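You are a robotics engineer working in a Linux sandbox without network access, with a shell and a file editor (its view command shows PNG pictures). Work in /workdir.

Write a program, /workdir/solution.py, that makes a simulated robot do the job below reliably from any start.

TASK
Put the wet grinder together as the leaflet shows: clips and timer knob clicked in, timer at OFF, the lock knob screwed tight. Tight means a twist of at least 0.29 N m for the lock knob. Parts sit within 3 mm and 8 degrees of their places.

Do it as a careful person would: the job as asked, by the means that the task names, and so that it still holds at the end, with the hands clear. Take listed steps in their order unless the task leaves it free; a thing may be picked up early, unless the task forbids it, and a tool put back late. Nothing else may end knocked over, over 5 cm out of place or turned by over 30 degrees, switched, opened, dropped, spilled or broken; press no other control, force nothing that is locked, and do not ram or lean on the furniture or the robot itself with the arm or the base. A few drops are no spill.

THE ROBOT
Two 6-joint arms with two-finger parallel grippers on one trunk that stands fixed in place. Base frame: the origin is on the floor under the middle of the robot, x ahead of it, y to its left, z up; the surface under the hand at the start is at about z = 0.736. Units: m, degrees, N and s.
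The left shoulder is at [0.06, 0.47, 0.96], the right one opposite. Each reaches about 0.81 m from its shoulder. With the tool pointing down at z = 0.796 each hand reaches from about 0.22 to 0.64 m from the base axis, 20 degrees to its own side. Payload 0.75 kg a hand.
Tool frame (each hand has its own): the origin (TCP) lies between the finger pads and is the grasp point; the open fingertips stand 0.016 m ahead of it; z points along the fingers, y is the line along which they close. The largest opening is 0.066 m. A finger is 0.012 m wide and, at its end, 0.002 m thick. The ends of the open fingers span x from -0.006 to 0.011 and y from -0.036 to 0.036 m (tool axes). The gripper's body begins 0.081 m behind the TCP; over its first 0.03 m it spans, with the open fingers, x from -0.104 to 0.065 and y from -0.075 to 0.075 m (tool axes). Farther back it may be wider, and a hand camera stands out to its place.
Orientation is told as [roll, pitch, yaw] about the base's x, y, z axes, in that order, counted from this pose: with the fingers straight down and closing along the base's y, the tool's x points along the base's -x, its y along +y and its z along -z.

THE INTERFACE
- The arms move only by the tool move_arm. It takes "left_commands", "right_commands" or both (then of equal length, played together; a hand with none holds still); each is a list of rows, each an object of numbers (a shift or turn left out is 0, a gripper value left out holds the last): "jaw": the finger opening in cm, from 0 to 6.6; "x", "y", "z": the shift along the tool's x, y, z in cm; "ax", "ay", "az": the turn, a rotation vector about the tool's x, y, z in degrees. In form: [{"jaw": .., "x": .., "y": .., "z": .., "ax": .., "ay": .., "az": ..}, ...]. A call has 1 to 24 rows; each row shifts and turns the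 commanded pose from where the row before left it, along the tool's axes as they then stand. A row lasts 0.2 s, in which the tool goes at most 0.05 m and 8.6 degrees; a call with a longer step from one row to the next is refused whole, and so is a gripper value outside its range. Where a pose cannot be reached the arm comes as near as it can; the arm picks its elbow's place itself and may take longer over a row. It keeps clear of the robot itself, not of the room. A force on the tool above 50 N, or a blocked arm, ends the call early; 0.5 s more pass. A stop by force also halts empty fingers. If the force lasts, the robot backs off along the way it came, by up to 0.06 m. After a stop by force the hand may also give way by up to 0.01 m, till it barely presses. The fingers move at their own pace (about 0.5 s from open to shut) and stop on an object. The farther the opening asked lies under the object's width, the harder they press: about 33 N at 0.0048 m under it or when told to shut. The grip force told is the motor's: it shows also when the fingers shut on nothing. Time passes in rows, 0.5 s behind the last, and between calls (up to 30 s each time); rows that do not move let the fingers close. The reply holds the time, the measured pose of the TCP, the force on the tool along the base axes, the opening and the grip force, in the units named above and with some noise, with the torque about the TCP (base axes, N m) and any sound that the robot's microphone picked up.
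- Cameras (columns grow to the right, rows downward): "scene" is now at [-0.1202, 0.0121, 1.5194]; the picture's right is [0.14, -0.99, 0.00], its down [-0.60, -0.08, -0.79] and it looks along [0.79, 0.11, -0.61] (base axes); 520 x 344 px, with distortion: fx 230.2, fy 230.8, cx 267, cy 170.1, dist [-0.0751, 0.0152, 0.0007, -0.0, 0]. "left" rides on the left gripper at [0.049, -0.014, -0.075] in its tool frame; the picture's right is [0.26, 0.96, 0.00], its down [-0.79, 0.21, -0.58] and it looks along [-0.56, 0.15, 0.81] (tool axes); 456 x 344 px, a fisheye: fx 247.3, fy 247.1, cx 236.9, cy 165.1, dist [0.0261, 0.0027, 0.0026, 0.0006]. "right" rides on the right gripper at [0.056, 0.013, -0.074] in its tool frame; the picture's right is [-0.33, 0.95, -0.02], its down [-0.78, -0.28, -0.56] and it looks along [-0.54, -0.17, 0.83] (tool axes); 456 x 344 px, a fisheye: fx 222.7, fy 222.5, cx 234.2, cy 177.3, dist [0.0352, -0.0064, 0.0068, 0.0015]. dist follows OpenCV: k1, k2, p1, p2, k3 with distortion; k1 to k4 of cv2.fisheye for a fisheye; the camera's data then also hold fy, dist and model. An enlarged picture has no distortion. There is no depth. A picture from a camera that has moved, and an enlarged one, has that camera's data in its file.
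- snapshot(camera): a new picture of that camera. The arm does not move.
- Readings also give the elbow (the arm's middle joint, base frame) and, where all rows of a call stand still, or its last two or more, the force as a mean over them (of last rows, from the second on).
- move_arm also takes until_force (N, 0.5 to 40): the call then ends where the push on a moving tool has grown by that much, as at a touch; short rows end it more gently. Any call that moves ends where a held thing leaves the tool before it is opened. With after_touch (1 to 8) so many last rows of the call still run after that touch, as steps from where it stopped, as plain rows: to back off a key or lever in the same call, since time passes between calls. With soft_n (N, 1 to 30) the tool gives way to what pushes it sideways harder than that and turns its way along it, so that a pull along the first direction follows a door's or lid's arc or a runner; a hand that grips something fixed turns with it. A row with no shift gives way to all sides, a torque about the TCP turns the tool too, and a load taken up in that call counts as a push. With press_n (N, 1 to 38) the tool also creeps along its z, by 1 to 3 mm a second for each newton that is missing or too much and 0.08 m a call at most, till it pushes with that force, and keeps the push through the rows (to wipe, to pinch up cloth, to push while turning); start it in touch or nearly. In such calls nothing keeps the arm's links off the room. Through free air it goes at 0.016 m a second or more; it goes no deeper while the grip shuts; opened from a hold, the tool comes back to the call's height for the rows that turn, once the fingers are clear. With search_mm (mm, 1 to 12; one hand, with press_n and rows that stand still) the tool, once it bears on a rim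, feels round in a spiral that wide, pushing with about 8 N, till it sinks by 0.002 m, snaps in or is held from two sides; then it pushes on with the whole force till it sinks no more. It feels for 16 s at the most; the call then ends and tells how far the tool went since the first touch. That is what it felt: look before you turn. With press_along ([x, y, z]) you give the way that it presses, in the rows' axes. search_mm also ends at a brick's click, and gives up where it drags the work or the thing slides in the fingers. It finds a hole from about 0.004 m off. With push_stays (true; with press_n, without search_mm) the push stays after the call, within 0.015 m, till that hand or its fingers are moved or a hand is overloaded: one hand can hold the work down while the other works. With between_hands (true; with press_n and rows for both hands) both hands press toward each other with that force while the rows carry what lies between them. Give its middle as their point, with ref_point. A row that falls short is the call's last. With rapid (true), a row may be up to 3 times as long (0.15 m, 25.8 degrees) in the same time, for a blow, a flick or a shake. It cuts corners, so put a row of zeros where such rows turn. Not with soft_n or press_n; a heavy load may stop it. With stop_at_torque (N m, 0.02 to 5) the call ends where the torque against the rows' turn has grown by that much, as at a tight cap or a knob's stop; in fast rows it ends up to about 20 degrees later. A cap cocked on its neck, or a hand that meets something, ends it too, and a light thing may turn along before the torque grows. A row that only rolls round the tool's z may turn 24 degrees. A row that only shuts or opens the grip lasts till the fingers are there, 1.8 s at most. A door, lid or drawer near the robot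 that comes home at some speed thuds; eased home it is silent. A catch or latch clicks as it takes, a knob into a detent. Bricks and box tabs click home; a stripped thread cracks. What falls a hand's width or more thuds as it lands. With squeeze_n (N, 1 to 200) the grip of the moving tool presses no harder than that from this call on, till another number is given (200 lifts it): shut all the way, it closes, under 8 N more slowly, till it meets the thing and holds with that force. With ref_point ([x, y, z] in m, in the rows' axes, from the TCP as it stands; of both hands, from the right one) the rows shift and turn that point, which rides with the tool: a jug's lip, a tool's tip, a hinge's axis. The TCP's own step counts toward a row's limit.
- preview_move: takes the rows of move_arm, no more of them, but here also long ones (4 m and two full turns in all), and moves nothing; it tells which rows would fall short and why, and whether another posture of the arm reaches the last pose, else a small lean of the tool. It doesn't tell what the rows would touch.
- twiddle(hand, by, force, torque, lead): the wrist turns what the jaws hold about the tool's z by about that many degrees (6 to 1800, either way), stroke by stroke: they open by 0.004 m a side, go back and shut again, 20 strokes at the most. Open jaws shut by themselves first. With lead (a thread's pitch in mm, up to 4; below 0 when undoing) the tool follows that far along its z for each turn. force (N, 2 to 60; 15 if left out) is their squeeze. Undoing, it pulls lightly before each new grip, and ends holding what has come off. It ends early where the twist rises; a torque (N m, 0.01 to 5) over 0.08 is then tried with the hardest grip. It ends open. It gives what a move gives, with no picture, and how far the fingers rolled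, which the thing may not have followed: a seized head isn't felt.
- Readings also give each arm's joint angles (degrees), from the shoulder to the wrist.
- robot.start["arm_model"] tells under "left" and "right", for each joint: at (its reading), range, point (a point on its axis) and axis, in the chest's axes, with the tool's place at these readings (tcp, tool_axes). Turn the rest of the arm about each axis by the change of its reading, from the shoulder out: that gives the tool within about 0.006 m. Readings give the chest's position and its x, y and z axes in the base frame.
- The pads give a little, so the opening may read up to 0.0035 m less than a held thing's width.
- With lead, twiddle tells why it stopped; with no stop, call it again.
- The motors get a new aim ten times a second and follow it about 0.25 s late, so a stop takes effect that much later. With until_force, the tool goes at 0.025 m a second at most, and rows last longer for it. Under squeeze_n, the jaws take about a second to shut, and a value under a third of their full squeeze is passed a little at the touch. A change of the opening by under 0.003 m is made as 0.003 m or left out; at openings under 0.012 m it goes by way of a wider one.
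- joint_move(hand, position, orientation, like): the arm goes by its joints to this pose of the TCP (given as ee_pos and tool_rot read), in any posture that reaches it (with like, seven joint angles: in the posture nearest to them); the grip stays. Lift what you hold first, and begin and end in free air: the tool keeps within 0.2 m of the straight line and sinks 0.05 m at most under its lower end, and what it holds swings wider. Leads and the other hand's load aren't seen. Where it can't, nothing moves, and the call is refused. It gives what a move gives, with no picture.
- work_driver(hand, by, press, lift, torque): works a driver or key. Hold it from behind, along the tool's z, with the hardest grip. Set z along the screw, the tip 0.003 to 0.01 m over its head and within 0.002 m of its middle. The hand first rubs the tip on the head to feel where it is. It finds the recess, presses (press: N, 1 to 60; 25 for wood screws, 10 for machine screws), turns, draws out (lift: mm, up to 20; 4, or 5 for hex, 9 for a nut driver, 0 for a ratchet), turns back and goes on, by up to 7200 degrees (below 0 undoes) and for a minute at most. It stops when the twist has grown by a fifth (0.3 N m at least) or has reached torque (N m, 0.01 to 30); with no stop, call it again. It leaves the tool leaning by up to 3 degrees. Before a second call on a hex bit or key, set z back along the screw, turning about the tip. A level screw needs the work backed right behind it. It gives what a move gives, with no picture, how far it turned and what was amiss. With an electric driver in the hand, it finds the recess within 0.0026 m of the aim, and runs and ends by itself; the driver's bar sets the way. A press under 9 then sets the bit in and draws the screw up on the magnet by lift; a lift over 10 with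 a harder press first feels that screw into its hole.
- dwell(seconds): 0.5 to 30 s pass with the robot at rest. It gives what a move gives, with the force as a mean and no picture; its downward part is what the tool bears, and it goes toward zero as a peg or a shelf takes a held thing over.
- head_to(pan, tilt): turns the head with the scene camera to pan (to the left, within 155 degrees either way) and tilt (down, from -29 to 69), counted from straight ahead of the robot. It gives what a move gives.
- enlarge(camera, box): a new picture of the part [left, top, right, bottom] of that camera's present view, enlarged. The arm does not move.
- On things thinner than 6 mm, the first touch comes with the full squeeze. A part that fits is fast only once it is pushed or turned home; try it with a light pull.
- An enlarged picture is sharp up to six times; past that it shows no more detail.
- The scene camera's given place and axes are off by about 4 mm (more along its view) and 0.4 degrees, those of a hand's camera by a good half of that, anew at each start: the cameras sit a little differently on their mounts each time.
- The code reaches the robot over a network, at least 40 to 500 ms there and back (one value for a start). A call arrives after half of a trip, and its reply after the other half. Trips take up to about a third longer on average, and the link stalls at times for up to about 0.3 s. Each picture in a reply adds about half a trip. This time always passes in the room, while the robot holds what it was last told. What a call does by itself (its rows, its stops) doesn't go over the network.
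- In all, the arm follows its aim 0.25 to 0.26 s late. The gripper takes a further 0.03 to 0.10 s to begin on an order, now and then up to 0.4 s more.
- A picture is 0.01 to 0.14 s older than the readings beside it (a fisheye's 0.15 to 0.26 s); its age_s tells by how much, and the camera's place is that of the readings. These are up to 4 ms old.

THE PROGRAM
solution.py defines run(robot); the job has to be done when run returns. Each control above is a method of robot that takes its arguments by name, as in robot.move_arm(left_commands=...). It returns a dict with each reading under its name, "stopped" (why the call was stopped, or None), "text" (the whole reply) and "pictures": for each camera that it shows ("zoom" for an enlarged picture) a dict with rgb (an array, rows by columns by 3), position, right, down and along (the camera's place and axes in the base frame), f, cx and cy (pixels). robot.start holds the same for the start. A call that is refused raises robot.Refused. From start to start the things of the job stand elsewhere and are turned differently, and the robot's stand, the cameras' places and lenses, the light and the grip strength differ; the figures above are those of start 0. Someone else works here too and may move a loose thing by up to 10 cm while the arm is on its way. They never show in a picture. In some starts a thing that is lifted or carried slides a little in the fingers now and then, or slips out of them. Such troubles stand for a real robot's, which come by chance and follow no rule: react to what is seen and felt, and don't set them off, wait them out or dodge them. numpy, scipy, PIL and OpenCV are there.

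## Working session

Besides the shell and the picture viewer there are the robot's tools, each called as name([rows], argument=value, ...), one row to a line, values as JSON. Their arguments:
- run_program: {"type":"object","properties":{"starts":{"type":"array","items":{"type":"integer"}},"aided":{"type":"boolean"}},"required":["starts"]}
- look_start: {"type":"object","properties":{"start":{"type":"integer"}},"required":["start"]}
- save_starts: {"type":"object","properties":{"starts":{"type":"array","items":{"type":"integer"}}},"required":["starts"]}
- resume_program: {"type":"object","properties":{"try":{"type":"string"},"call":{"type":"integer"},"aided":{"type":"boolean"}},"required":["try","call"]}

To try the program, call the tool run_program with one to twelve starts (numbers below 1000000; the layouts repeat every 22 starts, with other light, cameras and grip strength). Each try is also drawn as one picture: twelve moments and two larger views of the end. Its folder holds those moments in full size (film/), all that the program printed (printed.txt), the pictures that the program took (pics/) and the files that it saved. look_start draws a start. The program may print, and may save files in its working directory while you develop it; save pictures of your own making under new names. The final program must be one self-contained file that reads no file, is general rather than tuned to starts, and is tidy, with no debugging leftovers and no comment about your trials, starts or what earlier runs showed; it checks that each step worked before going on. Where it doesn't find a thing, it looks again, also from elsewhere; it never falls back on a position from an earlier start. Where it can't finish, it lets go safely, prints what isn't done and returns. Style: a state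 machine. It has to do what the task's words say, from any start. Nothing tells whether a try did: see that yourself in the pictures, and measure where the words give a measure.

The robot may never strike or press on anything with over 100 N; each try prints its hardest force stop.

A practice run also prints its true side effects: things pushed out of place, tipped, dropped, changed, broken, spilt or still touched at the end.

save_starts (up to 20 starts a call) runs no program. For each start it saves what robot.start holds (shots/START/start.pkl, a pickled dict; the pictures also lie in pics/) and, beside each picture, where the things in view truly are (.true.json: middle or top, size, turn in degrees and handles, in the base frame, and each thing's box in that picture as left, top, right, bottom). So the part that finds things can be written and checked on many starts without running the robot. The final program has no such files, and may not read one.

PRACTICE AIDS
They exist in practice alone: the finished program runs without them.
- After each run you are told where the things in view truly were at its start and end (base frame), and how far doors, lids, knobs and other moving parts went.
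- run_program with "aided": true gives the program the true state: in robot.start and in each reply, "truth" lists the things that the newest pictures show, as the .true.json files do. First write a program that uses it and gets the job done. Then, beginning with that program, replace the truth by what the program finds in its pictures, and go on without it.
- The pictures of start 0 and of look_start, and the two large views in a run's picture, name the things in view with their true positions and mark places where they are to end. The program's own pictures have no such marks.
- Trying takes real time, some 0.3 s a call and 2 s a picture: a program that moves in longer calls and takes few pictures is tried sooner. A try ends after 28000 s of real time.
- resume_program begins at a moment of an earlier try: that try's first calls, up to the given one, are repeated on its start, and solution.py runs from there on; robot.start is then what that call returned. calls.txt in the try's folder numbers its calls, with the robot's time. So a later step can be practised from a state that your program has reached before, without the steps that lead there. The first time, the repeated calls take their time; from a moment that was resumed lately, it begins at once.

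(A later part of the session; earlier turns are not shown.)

```bash
cd /workdir && cat src/60_planner.py src/20_models.py
```

```text
# ---------------------------------------------------------------- planning holds and ways

PICK_GAP, RELEASE_GAP = 14 * MM, 7 * MM  # how much wider than a part the fingers open
HOVER = 35 * MM


def distances(points, obstacles, limit):
    low, high = (f(points.reshape(-1, 3), axis=0) for f in (np.min, np.max))
    near = [body for body in obstacles
            if np.linalg.norm(body.middle - np.clip(body.middle, low, high)) < 1.1 * body.shape.reach + limit]
    return np.min([np.full(points.shape[:-1], limit)] + [body.distance(points, limit) for body in near], axis=0)


def strain(arm, poses, mass):
    """How awkward hand poses are for an arm; infinite where it does not reach them."""
    q = arm.joints(poses)
    _, _, elbow, roll, pitch, spin = np.moveaxis(np.abs(q) / DEG, -1, 0)
    cost = (0.5 * (np.maximum(52 + 10 * mass - elbow, 0) / 20) ** 2 + mass * (np.maximum(56 - elbow, 0) / 10) ** 2
            + 0.2 * (roll / 70) ** 2 + 0.2 * (np.maximum(28 - pitch, 0) / 8) ** 2 + 0.25 * (spin / 140) ** 4)
    return np.where(leeway(q) > 1.5 * DEG, cost, np.inf)


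def crowding(arm, T, opening, obstacles, most=5 * MM, least=0.6):
    """How tight it is around the hand in a pose; infinite where it would touch something."""
    points, need = arm.cloud(min(opening, WIDEST))
    shafts = [apply(inverse(T), body.point(SHAFT)) for body in obstacles if body.name == "base"]
    room = min([2] + [(arm.palm.shape.distance(shaft).min() - 3 * MM) / most for shaft in shafts])
    for some in (slice(None, None, 12), slice(None)):
        room = min(room, (distances(apply(T, points[some]), obstacles, 15 * MM) / np.minimum(need[some], most)).min())
        if room < least:
            return np.inf
    return 1.5 * (2 - room) ** 3


class Options:
    """The poses in which a hand can hold a part that stands somewhere, by hold and by like turn of the part.

    Each of the helps is a cost, a spin of the cradle and a motion that brings the hand where the arm reaches better.
    """
    least = 0.6  # the share of the room needed around the hand below which an option is ruled out

    def __init__(self, arm, part, where, grips, widths, extra, rise, obstacles, helps=()):
        self.arm, self.widths, self.obstacles = arm, widths, obstacles
        self.poses = (where @ part.sized(part.kind.alike))[None] @ grips[:, None]
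        slant = self.poses[..., 2, 1]
        self.cost = np.where((self.poses[..., 2, 2] < 0.05) & (np.abs(slant) < 0.6), extra[:, None] + (slant / 0.3) ** 2, np.inf)
        fair = np.isfinite(self.cost)
        helps = [(0, 0, np.eye(4)), *helps]
        costs = [cost + sum(strain(arm, pose(z * UP) @ motion @ self.poses[fair], part.mass) for z in (0, rise))
                 for cost, _, motion in helps]
        self.spins = np.zeros(fair.shape)
        self.spins[fair] = np.array([spin for _, spin, _ in helps])[np.argmin(costs, axis=0)]
        self.cost[fair] += np.min(costs, axis=0)
        self.checked = np.isinf(self.cost)

    def spin(self, hold):
        return self.spins[hold, self.cost[hold].argmin()]

    def best(self, hold=None):
        """The cost, the hold and the pose of the best option; the room is checked only as far as is needed."""
        while True:
            h = self.cost.min(1).argmin() if hold is None else hold
            index = h, self.cost[h].argmin()
            if self.checked[index]:
                return self.cost[index], h, self.poses[index]
            self.cost[index] += crowding(self.arm, self.poses[index], self.widths[h], self.obstacles, least=self.least)
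            self.checked[index] = True

    def favour(self, other, weight):
        """Prefers, for each hold, the poses in which the wrist stands as in the other's best."""
        best = other.poses[range(len(other.cost)), other.cost.argmin(1)]
        self.cost += weight * ((self.arm.joints(self.poses) - self.arm.joints(best[:, None]))[..., [3, 5]] ** 2).sum(-1)

    def by_hold(self):
        return np.array([self.best(h)[0] for h in range(len(self.cost))])


class Plan:
    """Which arm takes a part in which hold, where it sets it down on the way, and how far the cradle is spun for it."""

    def __init__(self, cost, arm, part, hold, hand, stopover=None, spin=0.0):
        self.cost, self.arm, self.part, self.stopover, self.spin = cost, arm, part, stopover, spin
        self.width = part.kind.holds[hold].width * part.scale
        self.seat, self.hand, self.grip = part.seat, hand, inverse(part.world) @ hand

    def over(self, height):
        """The hand's pose at a height over its hold on the part as that now stands."""
        return self.arm.leaned(shifted(self.part.world @ self.grip, height * UP), 28 * DEG)


class Planner:
    def __init__(self, scene):
        self.scene = scene
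        self.uneven = []  # places on the boards where nothing should be set down
        self.fouling = {}  # by arm and kind: how near the hand comes to the part itself in each hold

    def rise(self, part):
        """How high over its seat a part is free to move sideways."""
        bottom = apply(part.seat.world, part.cloud())[:, 2].min()
        rim = self.scene.drum.point(self.scene.drum.shape.top * UP)[2] if "cradle" in (part.name, part.kind.on) else 0
        return max(part.entry, rim - bottom) + 10 * MM

    def options(self, arm, part, where, gap, rise, extra, helps=()):
        grips = self.grips(part, part.kind.holds)
        widths = [hold.width * part.scale + gap for hold in part.kind.holds]
        if (arm, part.kind) not in self.fouling:
            self.fouling[arm, part.kind] = np.array([crowding(arm, part.world @ T, width - gap + PICK_GAP, [part], 2.5 * MM)
                                                     for T, width in zip(grips, widths)])
        return Options(arm, part, where, grips, widths, extra + self.fouling[arm, part.kind], rise,
                       self.scene.obstacles(part), helps)

    @staticmethod
    def grips(part, holds):
        grips = part.sized([hold.T for hold in holds])
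        grips[:, :3, 3] += (part.scale - 1) * grips[:, :3, :3] @ FINGERTIP
        return grips

    def spins(self, part):
        angles = np.arange(-180, 180, 15) * DEG if part.kind.on == "cradle" else []
        return [(1 + 0.5 * abs(angle), angle, about(self.scene.base.at, rot_z(angle))) for angle in angles]

    def plan(self, part):
        """The easiest way to bring a part to its seat."""
        arms, own = self.scene.arms, np.array([hold.cost for hold in part.kind.holds])
        take = {arm: self.options(arm, part, part.world, PICK_GAP, HOVER, 0 * own, [(3, 0, arm.leaning(part.at, 12 * DEG))])
                for arm in arms}
        seat, plans = {}, []
        for arm in arms:
            options = self.options(arm, part, part.seat.world, RELEASE_GAP, part.entry + 7 * MM, own, self.spins(part))
            seat[arm] = options.by_hold()
            take[arm].favour(options, 0.3 * part.mass)
            costs = take[arm].by_hold() + seat[arm]
            h = costs.argmin()
            plans.append(Plan(costs[h], arm, part, *take[arm].best(h)[1:], spin=options.spin(h)))
        best, detour = min(plans, key=lambda plan: plan.cost), 5.0
        if best.cost > detour + min(costs.min() for costs in seat.values()):
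            legs = []
            for extra, where in self.stopovers(part):
                down = [self.options(arm, part, where, RELEASE_GAP, HOVER, take[arm].cost.min(1) + extra + detour)
                        for arm in arms if np.isfinite(take[arm].cost).any()]
                up = [self.options(arm, part, where, PICK_GAP, HOVER, seat[arm]) for arm in arms if np.isfinite(seat[arm]).any()]
                legs += [(a.cost.min() + b.cost.min(), a, b, where) for a in down for b in up
                         if a.cost.min() + b.cost.min() < best.cost]
            for bound, down, up, where in sorted(legs, key=lambda leg: leg[0]):
                if bound > best.cost - 0.5:
                    break
                if down.cost.min() + up.best()[0] < best.cost and down.best()[0] + up.best()[0] < best.cost:
                    best = Plan(down.best()[0] + up.best()[0], down.arm, part, *take[down.arm].best(down.best()[1])[1:], where)
        return best

    def stopovers(self, part):
        """Free places on the boards, the base and the fitted cover where a part can lie for a new hold, with a cost."""
        scene, base = self.scene, self.scene.base
        radius = np.linalg.norm(part.shape.half[:2])
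        top = base.shape.solids[0].corners
        middle, half = (top.max(0) + top.min(0)) / 2, np.ptp(top, axis=0) / 2 - radius - 6 * MM
        rim = [middle + half * (x, y, 0) for s in (-1, 1) for t in np.linspace(-0.85, 0.85, 7) for x, y in ((s, t), (t, s))]
        rim += list(0.06 * Round.spokes(1, 0.7))
        spots = scene.ground(np.vstack([base.point(rim), GRID[::8, ::8].reshape(-1, 3)]), part)
        around = scene.ground(spots[:, None] + (radius + 4 * MM) * Round.spokes(1, 0.7), part)
        free = distances(spots + 8 * MM * UP, scene.known(part, base), 0.1) > radius + 8 * MM
        free &= (np.ptp(around[..., 2], axis=1) < MM) & (spots[:, 2] > scene.table.at[2] + MM)
        for point in self.uneven + [base.at, scene.drum.at]:
            free &= np.linalg.norm((spots - point)[:, :2], axis=1) > radius + 0.07
        free |= (around[..., 2] > base.point(0.17 * UP)[2]).all(1)
        far = np.max([np.linalg.norm((spots - arm.root[:3, 3])[:, :2], axis=1) for arm in scene.arms], axis=0)
        on_base = np.arange(len(spots)) < len(rim)
        chosen = np.flatnonzero(free)[np.argsort((far - on_base)[free])][:(free & on_base).sum() + 16]
        rest = part.kind.rests[1 if part.name == "clip" else 0]
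        return [(1.0 * (on_base[k] and part.name == "stone"), part.resting(spots[k], rot_z(yaw * DEG) @ rest))
                for k in chosen for yaw in np.arange(0, part.kind.period(rest), 20)]

    def placing(self, arm, part, where, rise):
        """The best pose of the hand for setting down the part as it now holds it."""
        options = Options(arm, part, where, arm.hand.seen_from(part)[None], [arm.width + RELEASE_GAP], np.zeros(1), rise,
                          self.scene.obstacles(part))
        options.least = -0.5
        cost, _, T = options.best()
        if np.isinf(cost):
            raise Trouble(f"the {part.name} cannot be set down as it lies in the hand")
        return T

    def pressing(self, part, busy):
        """The plan for pressing on a part with the shut fingertips."""
        presses, plans = CLIP_PRESSES if part.name == "clip" else KNOB_PRESSES, []
        for arm in self.scene.arms:
            extra = np.array([press.cost for press in presses]) + 0.5 * (arm is not busy)
            helps = [(0.4 * cost, spin, motion) for cost, spin, motion in self.spins(part)]
            options = Options(arm, part, part.world, self.grips(part, presses), 0 * extra, extra, 10 * MM,
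                              self.scene.obstacles(part), helps)
            cost, h, T = options.best()
            plans.append(Plan(cost, arm, part, 0, T, spin=options.spin(h)))
        return self.cheapest(plans, f"no hand can press the {part.name}")

    @staticmethod
    def cheapest(plans, complaint):
        best = min(plans, key=lambda plan: plan.cost)
        if np.isinf(best.cost):
            raise Trouble(complaint)
        return best

    # drawing the base nearer

    def base_shift(self, arm, hard, worth):
        """The gain in reach and the straight shift that brings the base nearest to the arms, clear of all else.

        If it slides hard, only shifts round the arm's waist count.
        """
        scene, base = self.scene, self.scene.base
        foot = base.shape.solids[1]
        outline = foot.surface(0.02)
        outline = outline[(outline[:, 2] < 2 * MM) & (foot.distance(outline + 0.02 * UP) > -MM)]
        outline = base.point(np.vstack([outline + z * UP for z in (0.005, 0.015, 0.04)]))
        shifts = np.array([(x, y, 0) for x in np.arange(0, -0.2, -0.005) for y in np.arange(-0.08, 0.081, 0.005)])
        length, others = np.linalg.norm(shifts, axis=1), scene.known(base) + scene.boards
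        need = min(8 * MM, distances(outline, others, 0.01).min())
        moved = outline + shifts[:, None]
        overhang = (np.polyval(scene.front, moved[..., 1]) - moved[..., 0]).max(1)
        left, right = (np.linalg.norm((base.at + shifts - each.root[:3, 3])[:, :2], axis=1) for each in scene.arms)
        cost = (np.maximum(right, 0.53) + 0.4 * np.maximum(left, 0.53) + 0.1 * length + 4 * np.maximum(left, 0.6)
                + 2 * np.maximum(np.minimum(left, right), 0.59) + 1.2 * np.maximum(overhang, 0))
        gain = cost[length.argmin()] - cost
        free = (overhang < 40 * MM) & (moved[..., 0].min(1) > 0.21) & (gain > worth) & (length > 12 * MM)
        if hard:
            free &= np.abs((left if arm.sign > 0 else right) - np.linalg.norm((base.at - arm.root[:3, 3])[:2])) < 2.5 * MM
        for k in np.flatnonzero(free)[np.argsort(cost[free])]:
            if all(distances(outline + share * shifts[k], others, 0.01).min() >= need - MM for share in np.linspace(1, 0, 12)):
                return gain[k], shifts[k]
        return 0.0, None

    def pulling(self, hard, worth, busy):
        """The plan for taking the base by its shaft, if a pull gains enough."""
        base, plans = self.scene.base, []
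        for arm in self.scene.arms:
            gain, shift = self.base_shift(arm, hard, worth)
            if shift is not None:
                own = np.array([hold.cost for hold in base.kind.holds]) + 0.3 * (arm is not busy) - 50 * gain
                options = self.options(arm, base, base.world, 2 * PICK_GAP, HOVER, own)
                options.cost += 4 * (1 - (options.poses[..., :3, 1] @ unit(shift)) ** 2) + strain(arm, pose(shift) @ options.poses, 0)
                cost, h, T = options.best()
                plans += [Plan(cost, arm, base, h, T)] * int(cost < np.inf)
        return min(plans, key=lambda plan: plan.cost, default=None)

    # turning things on the shaft

    @staticmethod
    def arc(arm, T, hub, angle):
        """How a hand that holds something as in T best turns it about the vertical: a cost, where it starts, how far it gets."""
        step = np.copysign(5 * DEG, angle)
        ring = np.array([about(hub, rot_z(k * step)) for k in range(144)]) @ T
        costs = strain(arm, ring, 0)
        costs[1:][np.abs(np.diff(arm.joints(ring), axis=0)).max(1) > 15 * DEG] = np.inf
        for count in range(min(int(angle / step) + 1, 60), 0, -1):
            worst = np.lib.stride_tricks.sliding_window_view(costs, count + 1).max(1)
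            if worst.min() < 0.75:
                return worst.min(), ring[worst.argmin()], step * min(angle / step, count)
        return np.inf, T, 0.0

    def stroke(self, part, angle, busy):
        """The plan for taking a part that sits on the shaft so as to turn it by as much of an angle as can be."""
        plans = []
        for arm in self.scene.arms:
            options = self.options(arm, part, part.world, PICK_GAP, 0, np.array([hold.cost for hold in part.kind.holds]))
            for h in np.unique(options.poses[:, 0, 2, 0].round(1), return_index=True)[1]:
                cost, T, spin = self.arc(arm, options.poses[h, 0], part.at, angle)
                cost += part.kind.holds[h].cost + 0.5 * (arm is not busy) + 2 * abs(angle) / max(abs(spin), DEG)
                cost += crowding(arm, T, options.widths[h], self.scene.obstacles()) + strain(arm, shifted(T, HOVER * UP), 0)
                plans.append(Plan(cost, arm, part, h, T, spin=spin))
        return self.cheapest(plans, f"no hand can turn the {part.name}")

    # ways through free air

    @staticmethod
    def ladder(arm, q, ceiling):
        """Postures that raise the hand step by step, drawing it in where the arm does not reach."""
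        rungs, T = [q], arm.pose_at(q)
        while T[2, 3] < ceiling:
            T = arm.leaned(shifted(T, 15 * MM * UP))
            for _ in range(12):
                q = arm.joints(T)
                if q[4] >= min(18 * DEG, rungs[0][4]) and abs(q[3] - rungs[-1][3]) < 15 * DEG:
                    break
                T = pose(T[:3, 3], arm.pose_at(np.r_[q[:3], rungs[-1][3:]])[:3, :3])
            if leeway(q) < -2 * DEG:
                break
            rungs.append(q)
        return np.array(rungs)

    @staticmethod
    def paced(corners, pace):
        """Postures, one for each row, along a line of postures."""
        corners = np.vstack([np.linspace(a, b, int(np.abs(b - a).max() / 0.1) + 2)[:-1]
                             for a, b in zip(corners, corners[1:])] + [corners[-1:]])
        poses = [forward(q)[0] for q in corners]
        steps = np.array([difference(b, a) for a, b in zip(poses, poses[1:])])
        rows = np.max([np.linalg.norm(steps[:, :3], axis=1) / 0.042, np.linalg.norm(steps[:, 3:], axis=1) / (7.8 * DEG),
                       np.abs(np.diff(corners, axis=0)).max(1) / (14 * DEG)], axis=0) / pace
        way = np.r_[0, np.cumsum(rows + 1e-6)]
        return np.array([np.interp(eased(int(way[-1]) + 3) * way[-1], way, joint) for joint in corners.T]).T

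    def route(self, arm, goal):
        """Postures that lead the hand, with what it holds, over everything to a pose."""
        points, obstacles = arm.cloud(WIDEST if arm.held is None else arm.width)[0][::3], self.scene.obstacles(arm.held)
        if arm.held:
            points = np.vstack([points, apply(arm.held.seen_from(arm.hand), arm.held.cloud())])
        if leeway(arm.joints(goal)) < -2 * DEG:
            raise Trouble(f"the {arm.side} arm does not reach that far")
        ladders = [self.ladder(arm, q, self.scene.table.at[2] + 0.36) for q in (arm.q, arm.joints(goal))]
        heights = [np.array([arm.pose_at(q)[2, 3] for q in ladder]) for ladder in ladders]
        best = (-np.inf, 0, 0)
        for level in np.arange(min(h[0] for h in heights), max(h[-1] for h in heights) + 0.02, 0.02):
            i, j = (min((h < level).sum(), len(h) - 1) for h in heights)
            a, b = ladders[0][i], ladders[1][j]
            room = min(distances(apply(arm.pose_at(q), points), obstacles, 20 * MM).min()
                       for q in np.linspace(a, b, int(np.abs((b - a) * [3, 3, 2, 1, 1, 0.5]).max() / 0.1) + 2))
            best = max(best, (room - 0.01 * level, i, j))
            if room >= min(16 * MM, 0.1 * np.abs(b - a).max()):
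                break
        _, i, j = best
        if arm.load < HEAVY:
            return self.paced(np.vstack([ladders[0][:i + 1], ladders[1][j::-1]]), 0.6 if arm.load > 0.2 else 1.0)
        way = self.paced(np.vstack([ladders[0][:i + 1], self.stair(ladders[0][i], ladders[1][j], ladders[1][0])]), 0.5)
        return np.array([self.levelled(arm, q, goal) for q in way])

    @staticmethod
    def stair(start, above, goal):
        """A way outward that first raises the forearm and then lowers the whole arm, which strains it least."""
        foot = start + (above - start) * np.clip((start[2] - 70 * DEG) / max(start[2] - above[2], DEG), 0, 1)
        top = goal.copy()
        top[1:3] = np.minimum(foot, goal)[1:3] - 0.6 * DEG
        top[4] += (goal - top).sum()
        return foot, top, goal

    @staticmethod
    def levelled(arm, q, goal):
        """The posture with the wrist set so that the hand leans as much as at its goal and a load stays level."""
        T = arm.pose_at(q)
        upright = rotation(np.cross(T[:3, :3] @ goal[2, :3], UP))
        return np.r_[q[:3], arm.joints(about(apply(T, -WRIST * UP), upright) @ T)[3:]]


# ---------------------------------------------------------------- the gripper

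FINGERTIP = np.array([2.3, 0, 17.1]) * MM
WIDEST = 66 * MM

FINGERS = {s: Shape(loft((17.1, -2.6, 7.2, s * 0.2, s * 1.4), (-35, -21.2, 17.3, s * 5.5, s * 24.7)),
                    loft((-35, -21.2, 17.3, s * 5.5, s * 24.7), (-62, -31, 20, s * 6.5, s * 24.7),
                         (-78, -31, 20, s * 6.5, s * 24.7), drawn=False),
                    Round(6.2, 24.7, 22, at=(12.9, 0, -62.7), axes=rot_x(-s * np.pi / 2), drawn=False))
           for s in (-1, 1)}


def palm_shape(camera):
    """The gripper behind its fingers, with the hand camera that stands out to the given place."""
    x, y, z = camera / MM
    bracket = loft((-92, -106, -100, -24, 24), (-108, -114, -56, -24, 24), (-140, -114, -30, -24, 24), drawn=False)
    return Shape(bracket, *[box(*sides, drawn=False) for sides in (
        (-40, 24, -76, 76, -108, -81), (-60, 30, -30, 30, -160, -108), (-40, 40, -45, 45, -240, -160),
        (24, x + 12, y - 12, y + 12, z - 24, z + 8))])


DECK = Shape(box(-300, 185, -620, 620, 400, 845, drawn=False))


# ---------------------------------------------------------------- the grinder

BASE_TOP, SHAFT_TIP, BOARD = 81.8, 215.7, 10.0
SHAFT = np.outer(np.arange(SHAFT_TIP - 3, BASE_TOP, -8), UP) * MM
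STUB = (-120.2, -63.4, BASE_TOP)
DRUM_FLOOR = 13.0
TOPS = {"base": BASE_TOP, "drum": DRUM_FLOOR, "cover": 9.0}  # the levels on parts at which other things can lie
ACROSS = rot_y(np.pi / 2)


def base_shape():
    return Shape(cushion(-155.3, 112.3, 117.5, 41, [(57.5, 0), (78, 0), (79.9, 0.5), (81.3, 1.9), (BASE_TOP, 3.8)]),
                 cushion(-157.7, 114.7, 120, 43.5, [(0, 0), (55, 0)], drawn=False),
                 Round(BASE_TOP, 200, 5.6), Round(200, 202.6, 5.6, 3.5), Round(202.6, SHAFT_TIP - 1.2, 3.5),
                 Round(SHAFT_TIP - 1.2, SHAFT_TIP, 3.5, 2.5),
                 Round(0, 0.5, 7.3, at=STUB), Round(0.5, 8.3, 2.7, at=STUB), Round(8.3, 9.3, 2.7, 1.7, at=STUB))


def drum_shape():
    return Shape(Round(0, DRUM_FLOOR, 93.7, bore=6.8), Round(DRUM_FLOOR, 86, 93.7, bore=90.9), 
                 Round(86, 88, 95.7, bore=90.9), Round(DRUM_FLOOR, 47.5, 11.9, bore=6.8))


def cradle_shape():
    solids = [box(-14.5, 14.5, -14.5, 14.5, 38, 43.5), Round(43.5, 63, 12.6, bore=6.2)]
    for s in (-1, 1):
        y = s * 45.2
        solids += [box(-76, 76, s * 30.2, s * 35.2, 0, 6.9), box(-11.6, 11.6, s * 35.2, s * 55.8, 0, 6.9),
                   loft((6.9, -5.8, 5.8, y - 3.9, y + 3.9), (30.6, -5.8, 5.8, y - 3.9, y + 3.9),
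                        (32.3, -5.1, 5.1, y - 3.1, y + 3.1))]
        for x0, x1, top in ((s * 70.3, s * 76, 37.8), (s * 14.5, s * 20.2, 43.5)):
            prong = [(5.4, 6.9), (5.4, top - 4), (6.6, top), (13.5, top), (18.9, 6.9)]
            solids += [box(x0, x1, -30.2, 30.2, 0, 6.9), box(x0, x1, -5.4, 5.4, 6.9, 12.8)]
            solids += [Block([(x, t * y, z) for x in (x0, x1) for y, z in prong]) for t in (-1, 1)]
    return Shape(*solids)


def stone_shape():
    return Shape(Round(-19.8, 19.8, 27.9, axes=ACROSS), Round(-22.1, -19.8, 25.6, 27.9, axes=ACROSS),
                 Round(19.8, 22.1, 27.9, 25.6, axes=ACROSS), Round(-30, 30, 4.8, axes=ACROSS))


def clip_shape():
    return Shape(box(-4.6, 4.6, -12.4, 12.4, 11.6, 22.8),
                 loft((0, -2.4, 2.4, -4.1, 4.1), (1.5, -2.4, 2.4, -5, 5), (11.6, -2.4, 2.4, -5, 5)))


def wiper_shape():
    return Shape(box(-8.1, -4.1, -10, 10, 0, 42.1), box(4.1, 8.1, -10, 10, 0, 42.1),
                 box(-4.1, 4.1, -10, -6.1, 0, 42.1), box(-4.1, 4.1, 6.1, 10, 0, 42.1),
                 box(8.1, 42, -1.7, 1.7, 0, 33.9), box(8.1, 24, -7.5, 7.5, 0, 2.5))


def lock_shape():
    return Shape(Round(0, 14.7, 10.7), Round(14.7, 26.2, 19.6), Round(26.2, 28, 19.6, 13.8))


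def cover_shape():
    return Shape(Round(0, 6.5, 89, bore=86, drawn=False), Round(6.5, 9, 96.2, bore=23.4), Round(9, 25, 26.5, bore=23.4))


def timer_shape():
    return Shape(Round(0, 10.4, 16.8), box(-15.4, 15.4, -5.3, 5.3, 10.4, 24.2), box(2.7, 13.5, -1.3, 1.3, 24.2, 24.4))


def ring_shape(radius, height):
    return Shape(Round(0, height, radius, bore=6.5))


class Hold:
    """The pose of a hand on a part: the fingers close on a point and lean about the line along which they close."""

    def __init__(self, point, width, lean, across=0, depth=5.5, cost=0.0):
        R = rot_z(across * DEG) @ rot_y(np.pi - lean * DEG)
        beyond = max(3.0, depth - 4 * abs(np.sin(lean * DEG))) * MM
        self.point, self.width = np.array(point) * MM, width * MM
        self.T = pose(self.point + R @ (beyond * UP - FINGERTIP), R)
        self.cost = cost + (lean / 40) ** 2


def holds(point, width, lean, step=5, **how):
    return [Hold(point, width, a, **how) for a in np.arange(-lean, lean + 1, step)]


def clip_holds():
    """Holds on the ends of a clip's head; the slanting ones stay clear of what the clip may lie on."""
    slanting = [(a, np.cos(a * DEG), np.sin(a * DEG)) for a in (*range(8, 33, 4), *range(50, 131, 10))]
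    return holds((0, 0, 19.5), 24.9, 16, 4, depth=4.5) + [
        Hold((s * (min(3.6 - 4.9 * abs(cos), 2.6) - 3 * sin), 0, 17.2 + 3.8 * cos), 24.9, s * a, depth=3,
             cost=20 * (a > 32))
        for a, cos, sin in slanting for s in (-1, 1)]


CLIP_PRESSES = [Hold((np.clip(a, -3, 3), 0, 27.6), 0, a, depth=3, cost=(a / 4) ** 2) for a in range(-8, 9, 2)]
KNOB_PRESSES = [Hold((0, 0, 31), 0, a, across, depth=3) for a in range(-40, 41, 10) for across in range(0, 360, 30)]


def turns(count, about_axis=rot_z):
    return [pose(R=about_axis(2 * np.pi * k / count)) for k in range(count)]


def place(x, y, z, yaw=0):
    return pose(np.array([x, y, z]) * MM, rot_z(yaw * DEG))


class Kind:
    """What is known of a kind of part before it is seen.

    alike: turns that leave it unchanged; rests: its other ways of lying; on, seats: where it belongs;
    entry: the height (mm) over its seat at which it first meets what takes it; mass: in kg.
    """

    def __init__(self, name, shape, colour, alike, grips=(), on=None, seats=(), entry=0.0, rests=(), mass=0.02):
        self.name, self.shape, self.colour, self.alike = name, shape, colour, np.array(alike)
        self.holds, self.on, self.seats, self.entry, self.mass = list(grips), on, seats, entry * MM, mass
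        self.rests = [np.eye(3)] + list(rests)

    def period(self, rest):
        """The turn about the vertical, in degrees, after which it lies as before."""
        return next(a for a in (10, 180, 360) if np.isclose(rest @ self.alike[:, :3, :3], rot_z(a * DEG) @ rest).all((1, 2)).any())


def ring(name, colour, radius, height, level, grip, rests=()):
    return Kind(name, ring_shape(radius, height), colour, turns(36) + [about(height / 2 * MM * UP, rot_x(np.pi)) @ T for T in turns(36)],
                holds((0, 0, grip), 2 * radius, 60 if not rests else 90), "base", [place(0, 0, level)],
                SHAFT_TIP - level, rests)


def catalogue():
    """The kinds of parts in the order of the leaflet."""
    sideways = [rot_x(np.pi / 2), rot_x(-np.pi / 2)]
    return [
        Kind("base", base_shape(), "white", turns(1), 
             [h for a in range(0, 360, 15) for h in holds((0, 0, BASE_TOP + 18), 11.2, 70, across=a, depth=14)], mass=2.5),
        ring("coupling", "dark", 25.6, 11.5, BASE_TOP, 8.0),
        Kind("drum", drum_shape(), "grey", turns(36), holds((0, 0, 41), 23.8, 40, 2.5, depth=10), "base",
             [place(0, 0, 93.3)], SHAFT_TIP - 93.3, mass=1.5),
        ring("collar", "blue", 11.5, 9.5, 141, 7.5),
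        Kind("cradle", cradle_shape(), "white", turns(2),
             [h for a in range(0, 180, 10) for h in holds((0, 0, 55), 25.2, 50, across=a, depth=7)], "base",
             [place(0, 0, 114.1, 90)], SHAFT_TIP - 150.5, mass=0.1),
        Kind("stone", stone_shape(), "grey", [a @ b for a in turns(2) for b in turns(90, rot_x)],
             holds((0, 0, 0), 55.8, 24, 3, depth=7), "cradle", [place(44.2, 0, 20), place(-44.2, 0, 20, 180)], 29,
             mass=0.25),
        Kind("clip", clip_shape(), "yellow", turns(2), clip_holds(), "cradle",
             [place(73, 0, 26.4), place(-73, 0, 26.4, 180)], 12, [ACROSS, rot_x(np.pi)]),
        Kind("wiper", wiper_shape(), "green", turns(1),
             [h for a in (0, 180) for h in holds((0, 0, 34), 20, 50, across=a, depth=9)], "cradle",
             [place(0, 45.2, 6.9, 90), place(0, -45.2, 6.9, -90)], 26, sideways + [rot_y(-np.pi / 2)]),
        ring("sleeve", "grey", 10.5, 19.2, 177.3, 12, [ACROSS]),
        ring("washer", "yellow", 16.2, 8.6, 196.5, 7.2),
        Kind("lock knob", lock_shape(), "dark", turns(36), holds((0, 0, 20), 39.2, 45, depth=7), "base",
             [place(0, 0, 205.1)], SHAFT_TIP - 205.1),
        Kind("cover", cover_shape(), "white", turns(36), holds((0, 0, 18.5), 53, 50, depth=7), "base",
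             [place(0, 0, 175)], 48, mass=0.1),
        Kind("timer knob", timer_shape(), "red", turns(1),
             [h for a in (0, 180) for h in holds((0, 0, 19), 10.6, 60, across=a)]
             + [h for a in (90, 270) for h in holds((0, 0, 19), 31, 60, across=a, cost=0.5)], "base",
             [place(STUB[0], STUB[1], BASE_TOP + 2.4)], 7),
    ]
```

```bash
cd /workdir && cat dev/dbg.py dev/off.py dev/skip.py dev/hook.py tools/l.sh tools/f.py; sed -n 58,70p src/50_scene.py; ls runs | tail -15
```

```text
class Proxy:
    def __init__(s,robot): s.r=robot;s.n=0;s.t=0;s.truth=None;s.log=[]
    def __getstate__(s): return dict(n=s.n,t=s.t,truth=None,log=[])
    def __setstate__(s,d): s.__dict__.update(d)
    def __getattr__(s,k):
        a=getattr(s.__dict__['r'],k)
        if k in('start','Refused'): return a
        def f(**kw):
            s.n+=1;r=a(**kw);s.t=r.get('time_s',s.t)
            if r.get('pictures'): s.truth=r.get('truth')
            s.log.append((s.n,k,kw,{x:y for x,y in r.items() if x!='pictures'}))
            x=[l for l in r['text'].splitlines() if any(w in l.lower() for w in('sound','heard','click','thud','crack'))]
            if x: note('SOUND',x)
            return r
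        return f
PX=None;LOGF=None;NP=[0];JOB=None
def note(*w):
    print('%d %.0fs'%(PX.n,PX.t),*[np.round(x,1 if np.abs(x).max()>.9 else 3).tolist() if isinstance(x,(np.ndarray,float)) else x for x in w],file=LOGF,flush=True)
_ob=Belief.observe
def _observe(self,view,bodies,others,*a,**k):
    m=_ob(self,view,bodies,others,*a,**k);p=JOB.todo[0] if JOB.todo else None
    cv2.imwrite('v%03d.jpg'%PX.n,overlay(view,list(m)+(JOB.arm.fingers if JOB.arm else []),others,label=' '*22+'%s %s'%(JOB.now,p and p.name)))
    pickle.dump(dict(lens={k:v for k,v in vars(view).items() if k in('focus','centre','lens','dist')},cam=view.camera.world,scale=self.scale,truth=PX.truth,state=JOB.now,side=JOB.arm and JOB.arm.side,hand=JOB.arm and JOB.arm.hand.world,width=JOB.arm and JOB.arm.width,
        bodies=[(JOB.scene.parts.index(b),b.name,b.world,getattr(b.parent,'name','grip'),m[b].score if b in m else None) for b in bodies]),open('w%03d.pkl'%PX.n,'wb'))
    s=' '.join('%s:%.2f/%d'%(b.name[:4],x.score,x.count) for b,x in m.items() if b in(p,JOB.scene.base,JOB.scene.cradle) or x.score<.4)
    e=''
    for b in m:
        T=[b.middle-t['centre'] for t in PX.truth or [] if TRUE.get(t['name'])==b.name]
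        if T and b in(p,JOB.scene.base): e+=' %s%s'%(b.name[:4],(min(T,key=np.linalg.norm)*1000).round(1).tolist())
    note('  look',len(m),s,e);return m
Belief.observe=_observe
class Done(Exception): pass
def tr(name,near):
    return min([t for t in PX.truth if TRUE.get(t['name'])==name],key=lambda t:np.linalg.norm(near-t['centre']))
def save(self,name):
    class Pk(pickle.Pickler):
        def persistent_id(s,o):
            if isinstance(o,type) and globals().get(o.__name__) is o and o.__module__==Job.__module__: return o.__name__
            return SHAPES.get(id(o))
    with open('ck_%03d_%s_%s.pkl'%(PX.n,self.now,name.split()[0]),'wb') as f: Pk(f).dump(self)
def _step(self,state):
    self.now=state.__name__;name=self.todo[0].name if self.todo else '-'
    note('==',self.now,name,'cpu %.0f'%time.process_time())
    save(self,name)
    if STOP(self.now,name): raise Done
    try: return state()
    except Trouble as t: note('TROUBLE',t);raise
Job.step=_step
View.__getstate__=lambda s:{k:v for k,v in vars(s).items() if k not in('rgb','tone','fields','raw')}
KINDS=catalogue();catalogue=lambda:KINDS
SHAPES={**{id(k):('kind',i) for i,k in enumerate(KINDS)},**{id(k.shape):('shape',i) for i,k in enumerate(KINDS)},**{id(v):('finger',i) for i,v in FINGERS.items()}}
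STOP=lambda state,part:False
RESUME=None;AFTER=None
def unpickle(path):
    class Up(pickle.Unpickler):
        def persistent_load(s,i): return globals()[i] if isinstance(i,str) else FINGERS[i[1]] if i[0]=='finger' else KINDS[i[1]] if i[0]=='kind' else KINDS[i[1]].shape
    J=Up(open(path,'rb')).load();J.planner.fouling={}
    if not hasattr(J,'drag'):
        J.stage=J.choose;J.drag=12.;J.rounds=J.presses=0;J.bearing=J.upright;J.scene.sides={a:J.scene.table.at+(.57,a.sign*.29,0) for a in J.arms}
        for p in J.scene.parts: p.done=p not in J.todo;p.fast=False
        for a in J.arms: a.snapped=False;J.scene.eyes[a].palette=Palette()
    return J
def run(robot):
    global PX,LOGF,JOB
    LOGF=open('log.txt','w')
    try:
        if RESUME and robot.start.get('time_s',1)>0:
            JOB=unpickle(RESUME);PX=JOB.robot;PX.r=robot
            AFTER(JOB) if AFTER else JOB.run(getattr(JOB,JOB.now))
        else:
            pickle.dump(robot.start,open('start.pkl','wb'));PX=Proxy(robot);JOB=Job(PX);JOB.run()
    except Done: pass
    except Exception: print(traceback.format_exc()[-900:])
    save(JOB,'END');pickle.dump(PX.log,open('calls.pkl','wb'));print('left:',[p.name for p in JOB.todo][:1])
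import glob
for f in sorted(glob.glob('/workdir/src/*.py'))+['/workdir/dev/hook.py','/workdir/dev/dbg.py']: exec(compile(open(f).read(),f,'exec'))
def note(*w): print(*w)
def ck(run,n): return unpickle(sorted(glob.glob('/workdir/runs/%s/ck_%s*'%(run,n)))[-1])
PATIENCE=4
_fin=Job.finish
def finish(self):
    if self.todo and self.part.name not in('coupling','drum','cradle') and not (self.arm and self.arm.held):
        note('SKIP',self.part.name);print('SKIP',self.part.name);self.todo.pop(0);self.setbacks=self.rounds=self.presses=0;return self.choose
    _fin(self)
Job.finish=finish
import pickle,time,os,sys,traceback
np.set_printoptions(suppress=True,linewidth=200,precision=3)
def overlay(view,bodies,others,k=1.5,label=''):
    im=cv2.resize(cv2.cvtColor(view.raw,cv2.COLOR_RGB2BGR),None,fx=k,fy=k,interpolation=cv2.INTER_CUBIC)
    for b in bodies:
        _,uv,n=view.outline(b,others,gap=2.5)
        if len(uv):
            for p,s in zip((uv+.5)*k-.5,view.agreement(uv,n)): cv2.circle(im,(int(p[0]*8),int(p[1]*8)),6,(0,255,0) if s>.3 else (255,0,255),-1,cv2.LINE_AA,3)
    cv2.putText(im,label,(2,14),0,.5,(0,0,0),3);cv2.putText(im,label,(2,14),0,.5,(0,255,255))
    return im
_vi=View.__init__
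def _vinit(self,picture,camera): _vi(self,picture,camera);self.raw=np.asarray(picture['rgb'],np.uint8)
View.__init__=_vinit
TRUE={'grinder motor base':'base','drive coupling':'coupling','grinder drum':'drum','seal collar':'collar','roller cradle':'cradle','roller stone':'stone','batter wiper':'wiper','thrust washer':'washer','drum cover':'cover','axle clip':'clip','lock knob':'lock knob','timer knob':'timer knob','pressure sleeve':'sleeve'}
# compact log of a run (default: newest)
for d in $(ls -d /workdir/runs/${1:-$(ls /workdir/runs | tail -1 | cut -c1-3)}*); do echo "## $(basename $d)"; grep -v "${2:-==\|look\|align\|width\|press\|at grip\|mass}" $d/log.txt | cut -c1-${3:-130}; done
import pickle,sys,glob
d=sorted(glob.glob('/workdir/runs/'+sys.argv[1]+'*'))[-1];a,b=int(sys.argv[2]),int(sys.argv[3])
for n,k,kw,r in pickle.load(open(d+'/calls.pkl','rb')):
    if a<=n<=b and k not in('snapshot','enlarge'):
        s=kw.get('hand') or ('left' if 'left_commands' in kw else 'right')
        print(n,k[:5],s[0],len(kw.get(s+'_commands',[])),r[s+'_ee_pos'],'F',r[s+'_contact_force'],'M',r[s+'_moment'],'q',[round(x) for i,x in enumerate(r[s+'_joint angles']) if i!=2],r[s+'_gripper_width'],(r['stopped'] or '')[11:70])
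        high = np.clip(uv.max(0), low + 30, self.lens.size)
        reply = self.robot.enlarge(camera=self.name, box=np.r_[low, high].tolist())
        return View(reply["pictures"]["zoom"], self.camera)

    def close_up(self, point, radius):
        return self.zoom(point + radius * (CUBE * [1, 1, 0]) @ self.camera.world[:3, :3].T)


class Scene:
    """Where the table, the boards and the parts are."""

    def __init__(self, robot, belief, arms):
        self.robot, self.belief, self.arms = robot, belief, arms
038_start8
038_start9
039_start9
040_start0
040_start1
040_start10
040_start11
040_start2
040_start3
040_start4
040_start5
040_start6
040_start7
040_start8
040_start9
```

```bash
cd /workdir && sed -n '/^class Part/,$p' src/30_vision.py | head -220
```

```text
class Part(Body):
    def __init__(self, kind):
        super().__init__(kind.shape)
        self.kind, self.name, self.mass = kind, kind.name, kind.mass
        self.found = self.fast = False
        self.done = kind.name == "base"
        self.seat = None
        self.last_seen = []

    def lose(self):
        self.found, self.last_seen = self.done, [self.at]

    def offset(self, place):
        """The twist that takes a place to the part, in the axes of the place's parent."""
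        T = self.seen_from(place.parent) @ self.sized(self.kind.alike)
        return difference(T[(T[:, :3, :3] * place.T[:3, :3]).sum((1, 2)).argmax()], place.T)

    def seated(self):
        """Whether it is in its place, though perhaps not yet pressed or screwed home."""
        rise = {"lock knob": 9, "clip": 4.5, "timer knob": 4.5}.get(self.name, 3)
        return bool(self.seat) and (np.abs(self.offset(self.seat)) < spread((3, 3, rise), 6)).all()

    @property
    def entry(self):
        return self.kind.entry * self.scale

    def cloud(self):
        return self.shape.cloud(float(np.clip(self.shape.reach / 14, 2 * MM, 12 * MM))) * self.scale

    def resting(self, spot, R):
        """Its pose when it lies, turned by R, with its middle over a spot of the ground."""
        p = spot - R @ self.shape.middle * self.scale
        p[2] = spot[2] - (self.cloud() @ R[2]).min()
        return pose(p, R)


def camera_pose(picture):
    u, _, vt = np.linalg.svd(np.array([picture["right"], picture["down"], picture["along"]]).T)
    return pose(picture["position"], u @ vt)


def doubled(normals):
    x, y = normals[..., 0], normals[..., 1]
    return np.stack([x * x - y * y, 2 * x * y], -1)


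def sample(image, uv):
    flat = np.asarray(uv, np.float32).reshape(-1, 2)
    grid = np.resize(flat, (len(flat) // 512 + 1, 512, 2))
    values = cv2.remap(image, grid, None, cv2.INTER_LINEAR, borderMode=cv2.BORDER_REPLICATE)
    return values.reshape(-1, *image.shape[2:])[:len(flat)].reshape(uv.shape[:-1] + image.shape[2:])


class View:
    """A picture with its lens and the frame of its camera."""

    def __init__(self, picture, camera):
        self.camera = camera
        self.rgb = cv2.GaussianBlur(np.asarray(picture["rgb"], np.float32), (0, 0), 0.8)
        self.size = np.array(self.rgb.shape[1::-1])
        self.focus = np.array([picture["f"], picture.get("fy", picture["f"])])
        self.centre = np.array([picture["cx"], picture["cy"]]) - 0.5
        self.lens, self.dist = picture.get("model"), picture.get("dist")
        tone = np.log(self.rgb + 25)
        self.tone = tone + 0.7 * (tone - tone.mean(2, keepdims=True))
        self.fields = {}

    def pixels(self, seen):
        """Picture positions of points that are given in the camera's axes."""
        if self.lens == "fisheye":
            r = np.hypot(seen[..., :1], seen[..., 1:2]) + 1e-12
            a = np.minimum(np.arctan2(r, seen[..., 2:]), 1.5)
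            flat = seen[..., :2] * (a / r * np.polyval(np.r_[self.dist[::-1], 1], a * a))
        else:
            flat = seen[..., :2] / np.maximum(seen[..., 2:], 1e-3)
            if self.lens:
                k1, k2, p1, p2, k3 = self.dist
                x, y = flat[..., 0], flat[..., 1]
                rr = x * x + y * y
                gain = 1 + rr * (k1 + rr * (k2 + rr * k3))
                flat = np.stack([x * gain + 2 * p1 * x * y + p2 * (rr + 2 * x * x),
                                 y * gain + 2 * p2 * x * y + p1 * (rr + 2 * y * y)], -1)
        return flat * self.focus + self.centre

    def project(self, points):
        return self.pixels(apply(inverse(self.camera.world), points))

    def shows(self, uv, margin=3):
        inside = ((uv > margin) & (uv < self.size - 1 - margin)).all(-1)
        if self.lens == "fisheye":
            inside &= (((uv - self.centre) / self.focus) ** 2).sum(-1) < 1.04
        return inside

    def pixel_size(self, point):
        return np.linalg.norm(point - self.camera.at) / self.focus[0]

    def field(self, blur):
        """Edge directions as doubled angles, with a length near 1 on clear edges."""
        if blur not in self.fields:
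            gx, gy = (cv2.Scharr(self.tone, -1, *d) / 32 for d in ((1, 0), (0, 1)))
            xx, yy, xy = (gx * gx).sum(2), (gy * gy).sum(2), (gx * gy).sum(2)
            field = np.dstack([xx - yy, 2 * xy]) / (xx + yy + 0.04 ** 2)[..., None]
            self.fields[blur] = cv2.GaussianBlur(field, (0, 0), blur) if blur else field
        return self.fields[blur]

    def unhidden(self, points, bodies):
        keep, eye = self.shows(self.project(points)), self.camera.at
        for body in bodies:
            if keep.any():
                keep[keep] = ~body.hides(points[keep], eye)
        return keep

    def outline(self, body, others=(), gap=3.0):
        """The body's visible edge points (own axes), their picture positions and their normals there."""
        every = max(1, round(gap * self.pixel_size(body.middle) / Shape.SPACING))
        points, along, lifted = body.shape.outline(body.local(self.camera.at), every)
        keep = self.unhidden(body.point(lifted), [other for other in others if other is not body])
        points, along = points[keep], along[keep]
        uv = self.project(body.point(points))
        run = unit(self.project(body.point(points + 0.1 * MM * along)) - uv)
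        return points, uv, run[:, ::-1] * [1, -1]

    def colours(self, part, others):
        """The picture's colours at the points of a part that show."""
        points, eye = part.cloud() / part.scale, part.local(self.camera.at)
        points = part.point(points[~part.shape.hides(points + MM * unit(eye - points), eye)])
        return sample(self.rgb, self.project(points[self.unhidden(points, [other for other in others if other is not part])]))

    def agreement(self, uv, normals, blur=0):
        return (sample(self.field(blur), uv) * doubled(normals)).sum(-1)

    def best_shift(self, uv, normals, span, blur):
        """The shift in pixels at which an outline fits best, and its score there."""
        corner = np.floor(uv.min(0)).astype(int)
        cell = np.round(uv - corner).astype(int)
        w, h = cell.max(0) + 1
        stamp = np.zeros((h, w, 2), np.float32)
        np.add.at(stamp, (cell[:, 1], cell[:, 0]), doubled(normals) / (len(uv) + 10))
        move = np.float32([[1, 0, span - corner[0]], [0, 1, span - corner[1]]])
        area = cv2.warpAffine(self.field(blur), move, (w + 2 * span, h + 2 * span), flags=cv2.INTER_NEAREST)
        _, score, _, spot = cv2.minMaxLoc(cv2.matchTemplate(area, stamp, cv2.TM_CCORR))
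        return np.array(spot) - span, score

    def crossings(self, uv, normals, span):
        """Offsets and weights of the three clearest edges along each normal."""
        steps = np.arange(-span - 1.5, span + 1.6, 0.5)
        line = uv[:, None] + steps[:, None] * normals[:, None]
        side = (normals[:, ::-1] * [1, -1])[:, None]
        tone = sum(sample(self.tone, line + k * side) for k in (-1.3, 0, 1.3)) / 3
        slope = np.linalg.norm(tone[:, 2:] - tone[:, :-2], axis=2)
        a, b, c = slope[:, :-2], slope[:, 1:-1], slope[:, 2:]
        offset = steps[2:-2] + 0.25 * (a - c) / np.minimum(a - 2 * b + c, -1e-9)
        aligned = self.agreement(line[:, 2:-2], normals[:, None])
        weight = np.where((b >= a) & (b > c) & (aligned > 0.1), aligned * b / (b + 0.05), 0)
        best = np.argsort(-weight, axis=1)[:, :3]
        return np.take_along_axis(offset, best, 1), np.take_along_axis(weight, best, 1)


class Match:
    """The edges that a picture shows within a span (pixels) of a body's outline."""

    def __init__(self, view, body, others, span):
        self.view, self.body, self.span = view, body, span
        self.points, self.uv, self.normals = view.outline(body, others)
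        self.count = len(self.points)
        self.offsets, self.weights = view.crossings(self.uv, self.normals, np.ceil(span))
        self.score = view.agreement(self.uv, self.normals).sum() / (self.count + 1)

    def gaps(self):
        """How far each point now lies from its likeliest edge, and the weight of that measurement."""
        moved = self.view.project(self.body.point(self.points)) - self.uv
        gaps = self.offsets - (moved * self.normals).sum(1)[:, None]
        trust = self.weights / (1 + (gaps / (0.6 * self.span)) ** 2) ** 2
        pick = np.arange(self.count), trust.argmax(1)
        noise = np.hypot(0.5, 0.25 * MM / self.view.pixel_size(self.body.middle))
        return gaps[pick], trust[pick] / noise ** 2 / (1 + trust[pick].sum() / 30)


class Belief:
    """One Gaussian over the size of the parts and the poses of all uncertain frames."""

    def __init__(self):
        self.scale = 1.0
        self.cov = np.array([[0.025 ** 2]])
        self.slots = {}

    def remember(self):
        return self.scale, self.cov.copy(), dict(self.slots), [(f, dict(vars(f))) for f in self.slots]

    def recall(self, memory):
        self.scale, self.cov, self.slots = memory[0], memory[1].copy(), dict(memory[2])
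        for frame, values in memory[3]:
            vars(frame).update(values)

    def loosen(self, frame, deviations, keep=1.0):
        """Adds uncertainty to a frame, keeping the given share of what it had."""
        if frame not in self.slots:
            self.slots[frame] = slice(len(self.cov), len(self.cov) + frame.size)
            self.cov = np.pad(self.cov, (0, frame.size))
        slot = self.slots[frame]
        self.cov[slot] *= keep
        self.cov[:, slot] *= keep
        self.cov[slot, slot] += np.diag(deviations ** 2)

    def put(self, frame, parent, T, deviations):
        """Gives a frame a new pose in a parent, unrelated to what was believed of it."""
        frame.parent, frame.T = parent, T
        self.loosen(frame, deviations, keep=0)
        self.nudge(np.zeros(len(self.cov)))

    def hang(self, frame, parent):
        """Lets a frame ride on another parent from now on."""
        motion, axes = self.motion(frame, parent), parent.world[:3, :3].T
        change = np.eye(len(self.cov))
        change[self.slots[frame]] = np.vstack([axes @ motion[:3], axes @ motion[3:6]])
        self.cov = change @ self.cov @ change.T
        frame.T, frame.parent = frame.seen_from(parent), parent

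    def nudge(self, change):
        self.scale *= np.exp(change[0])
```

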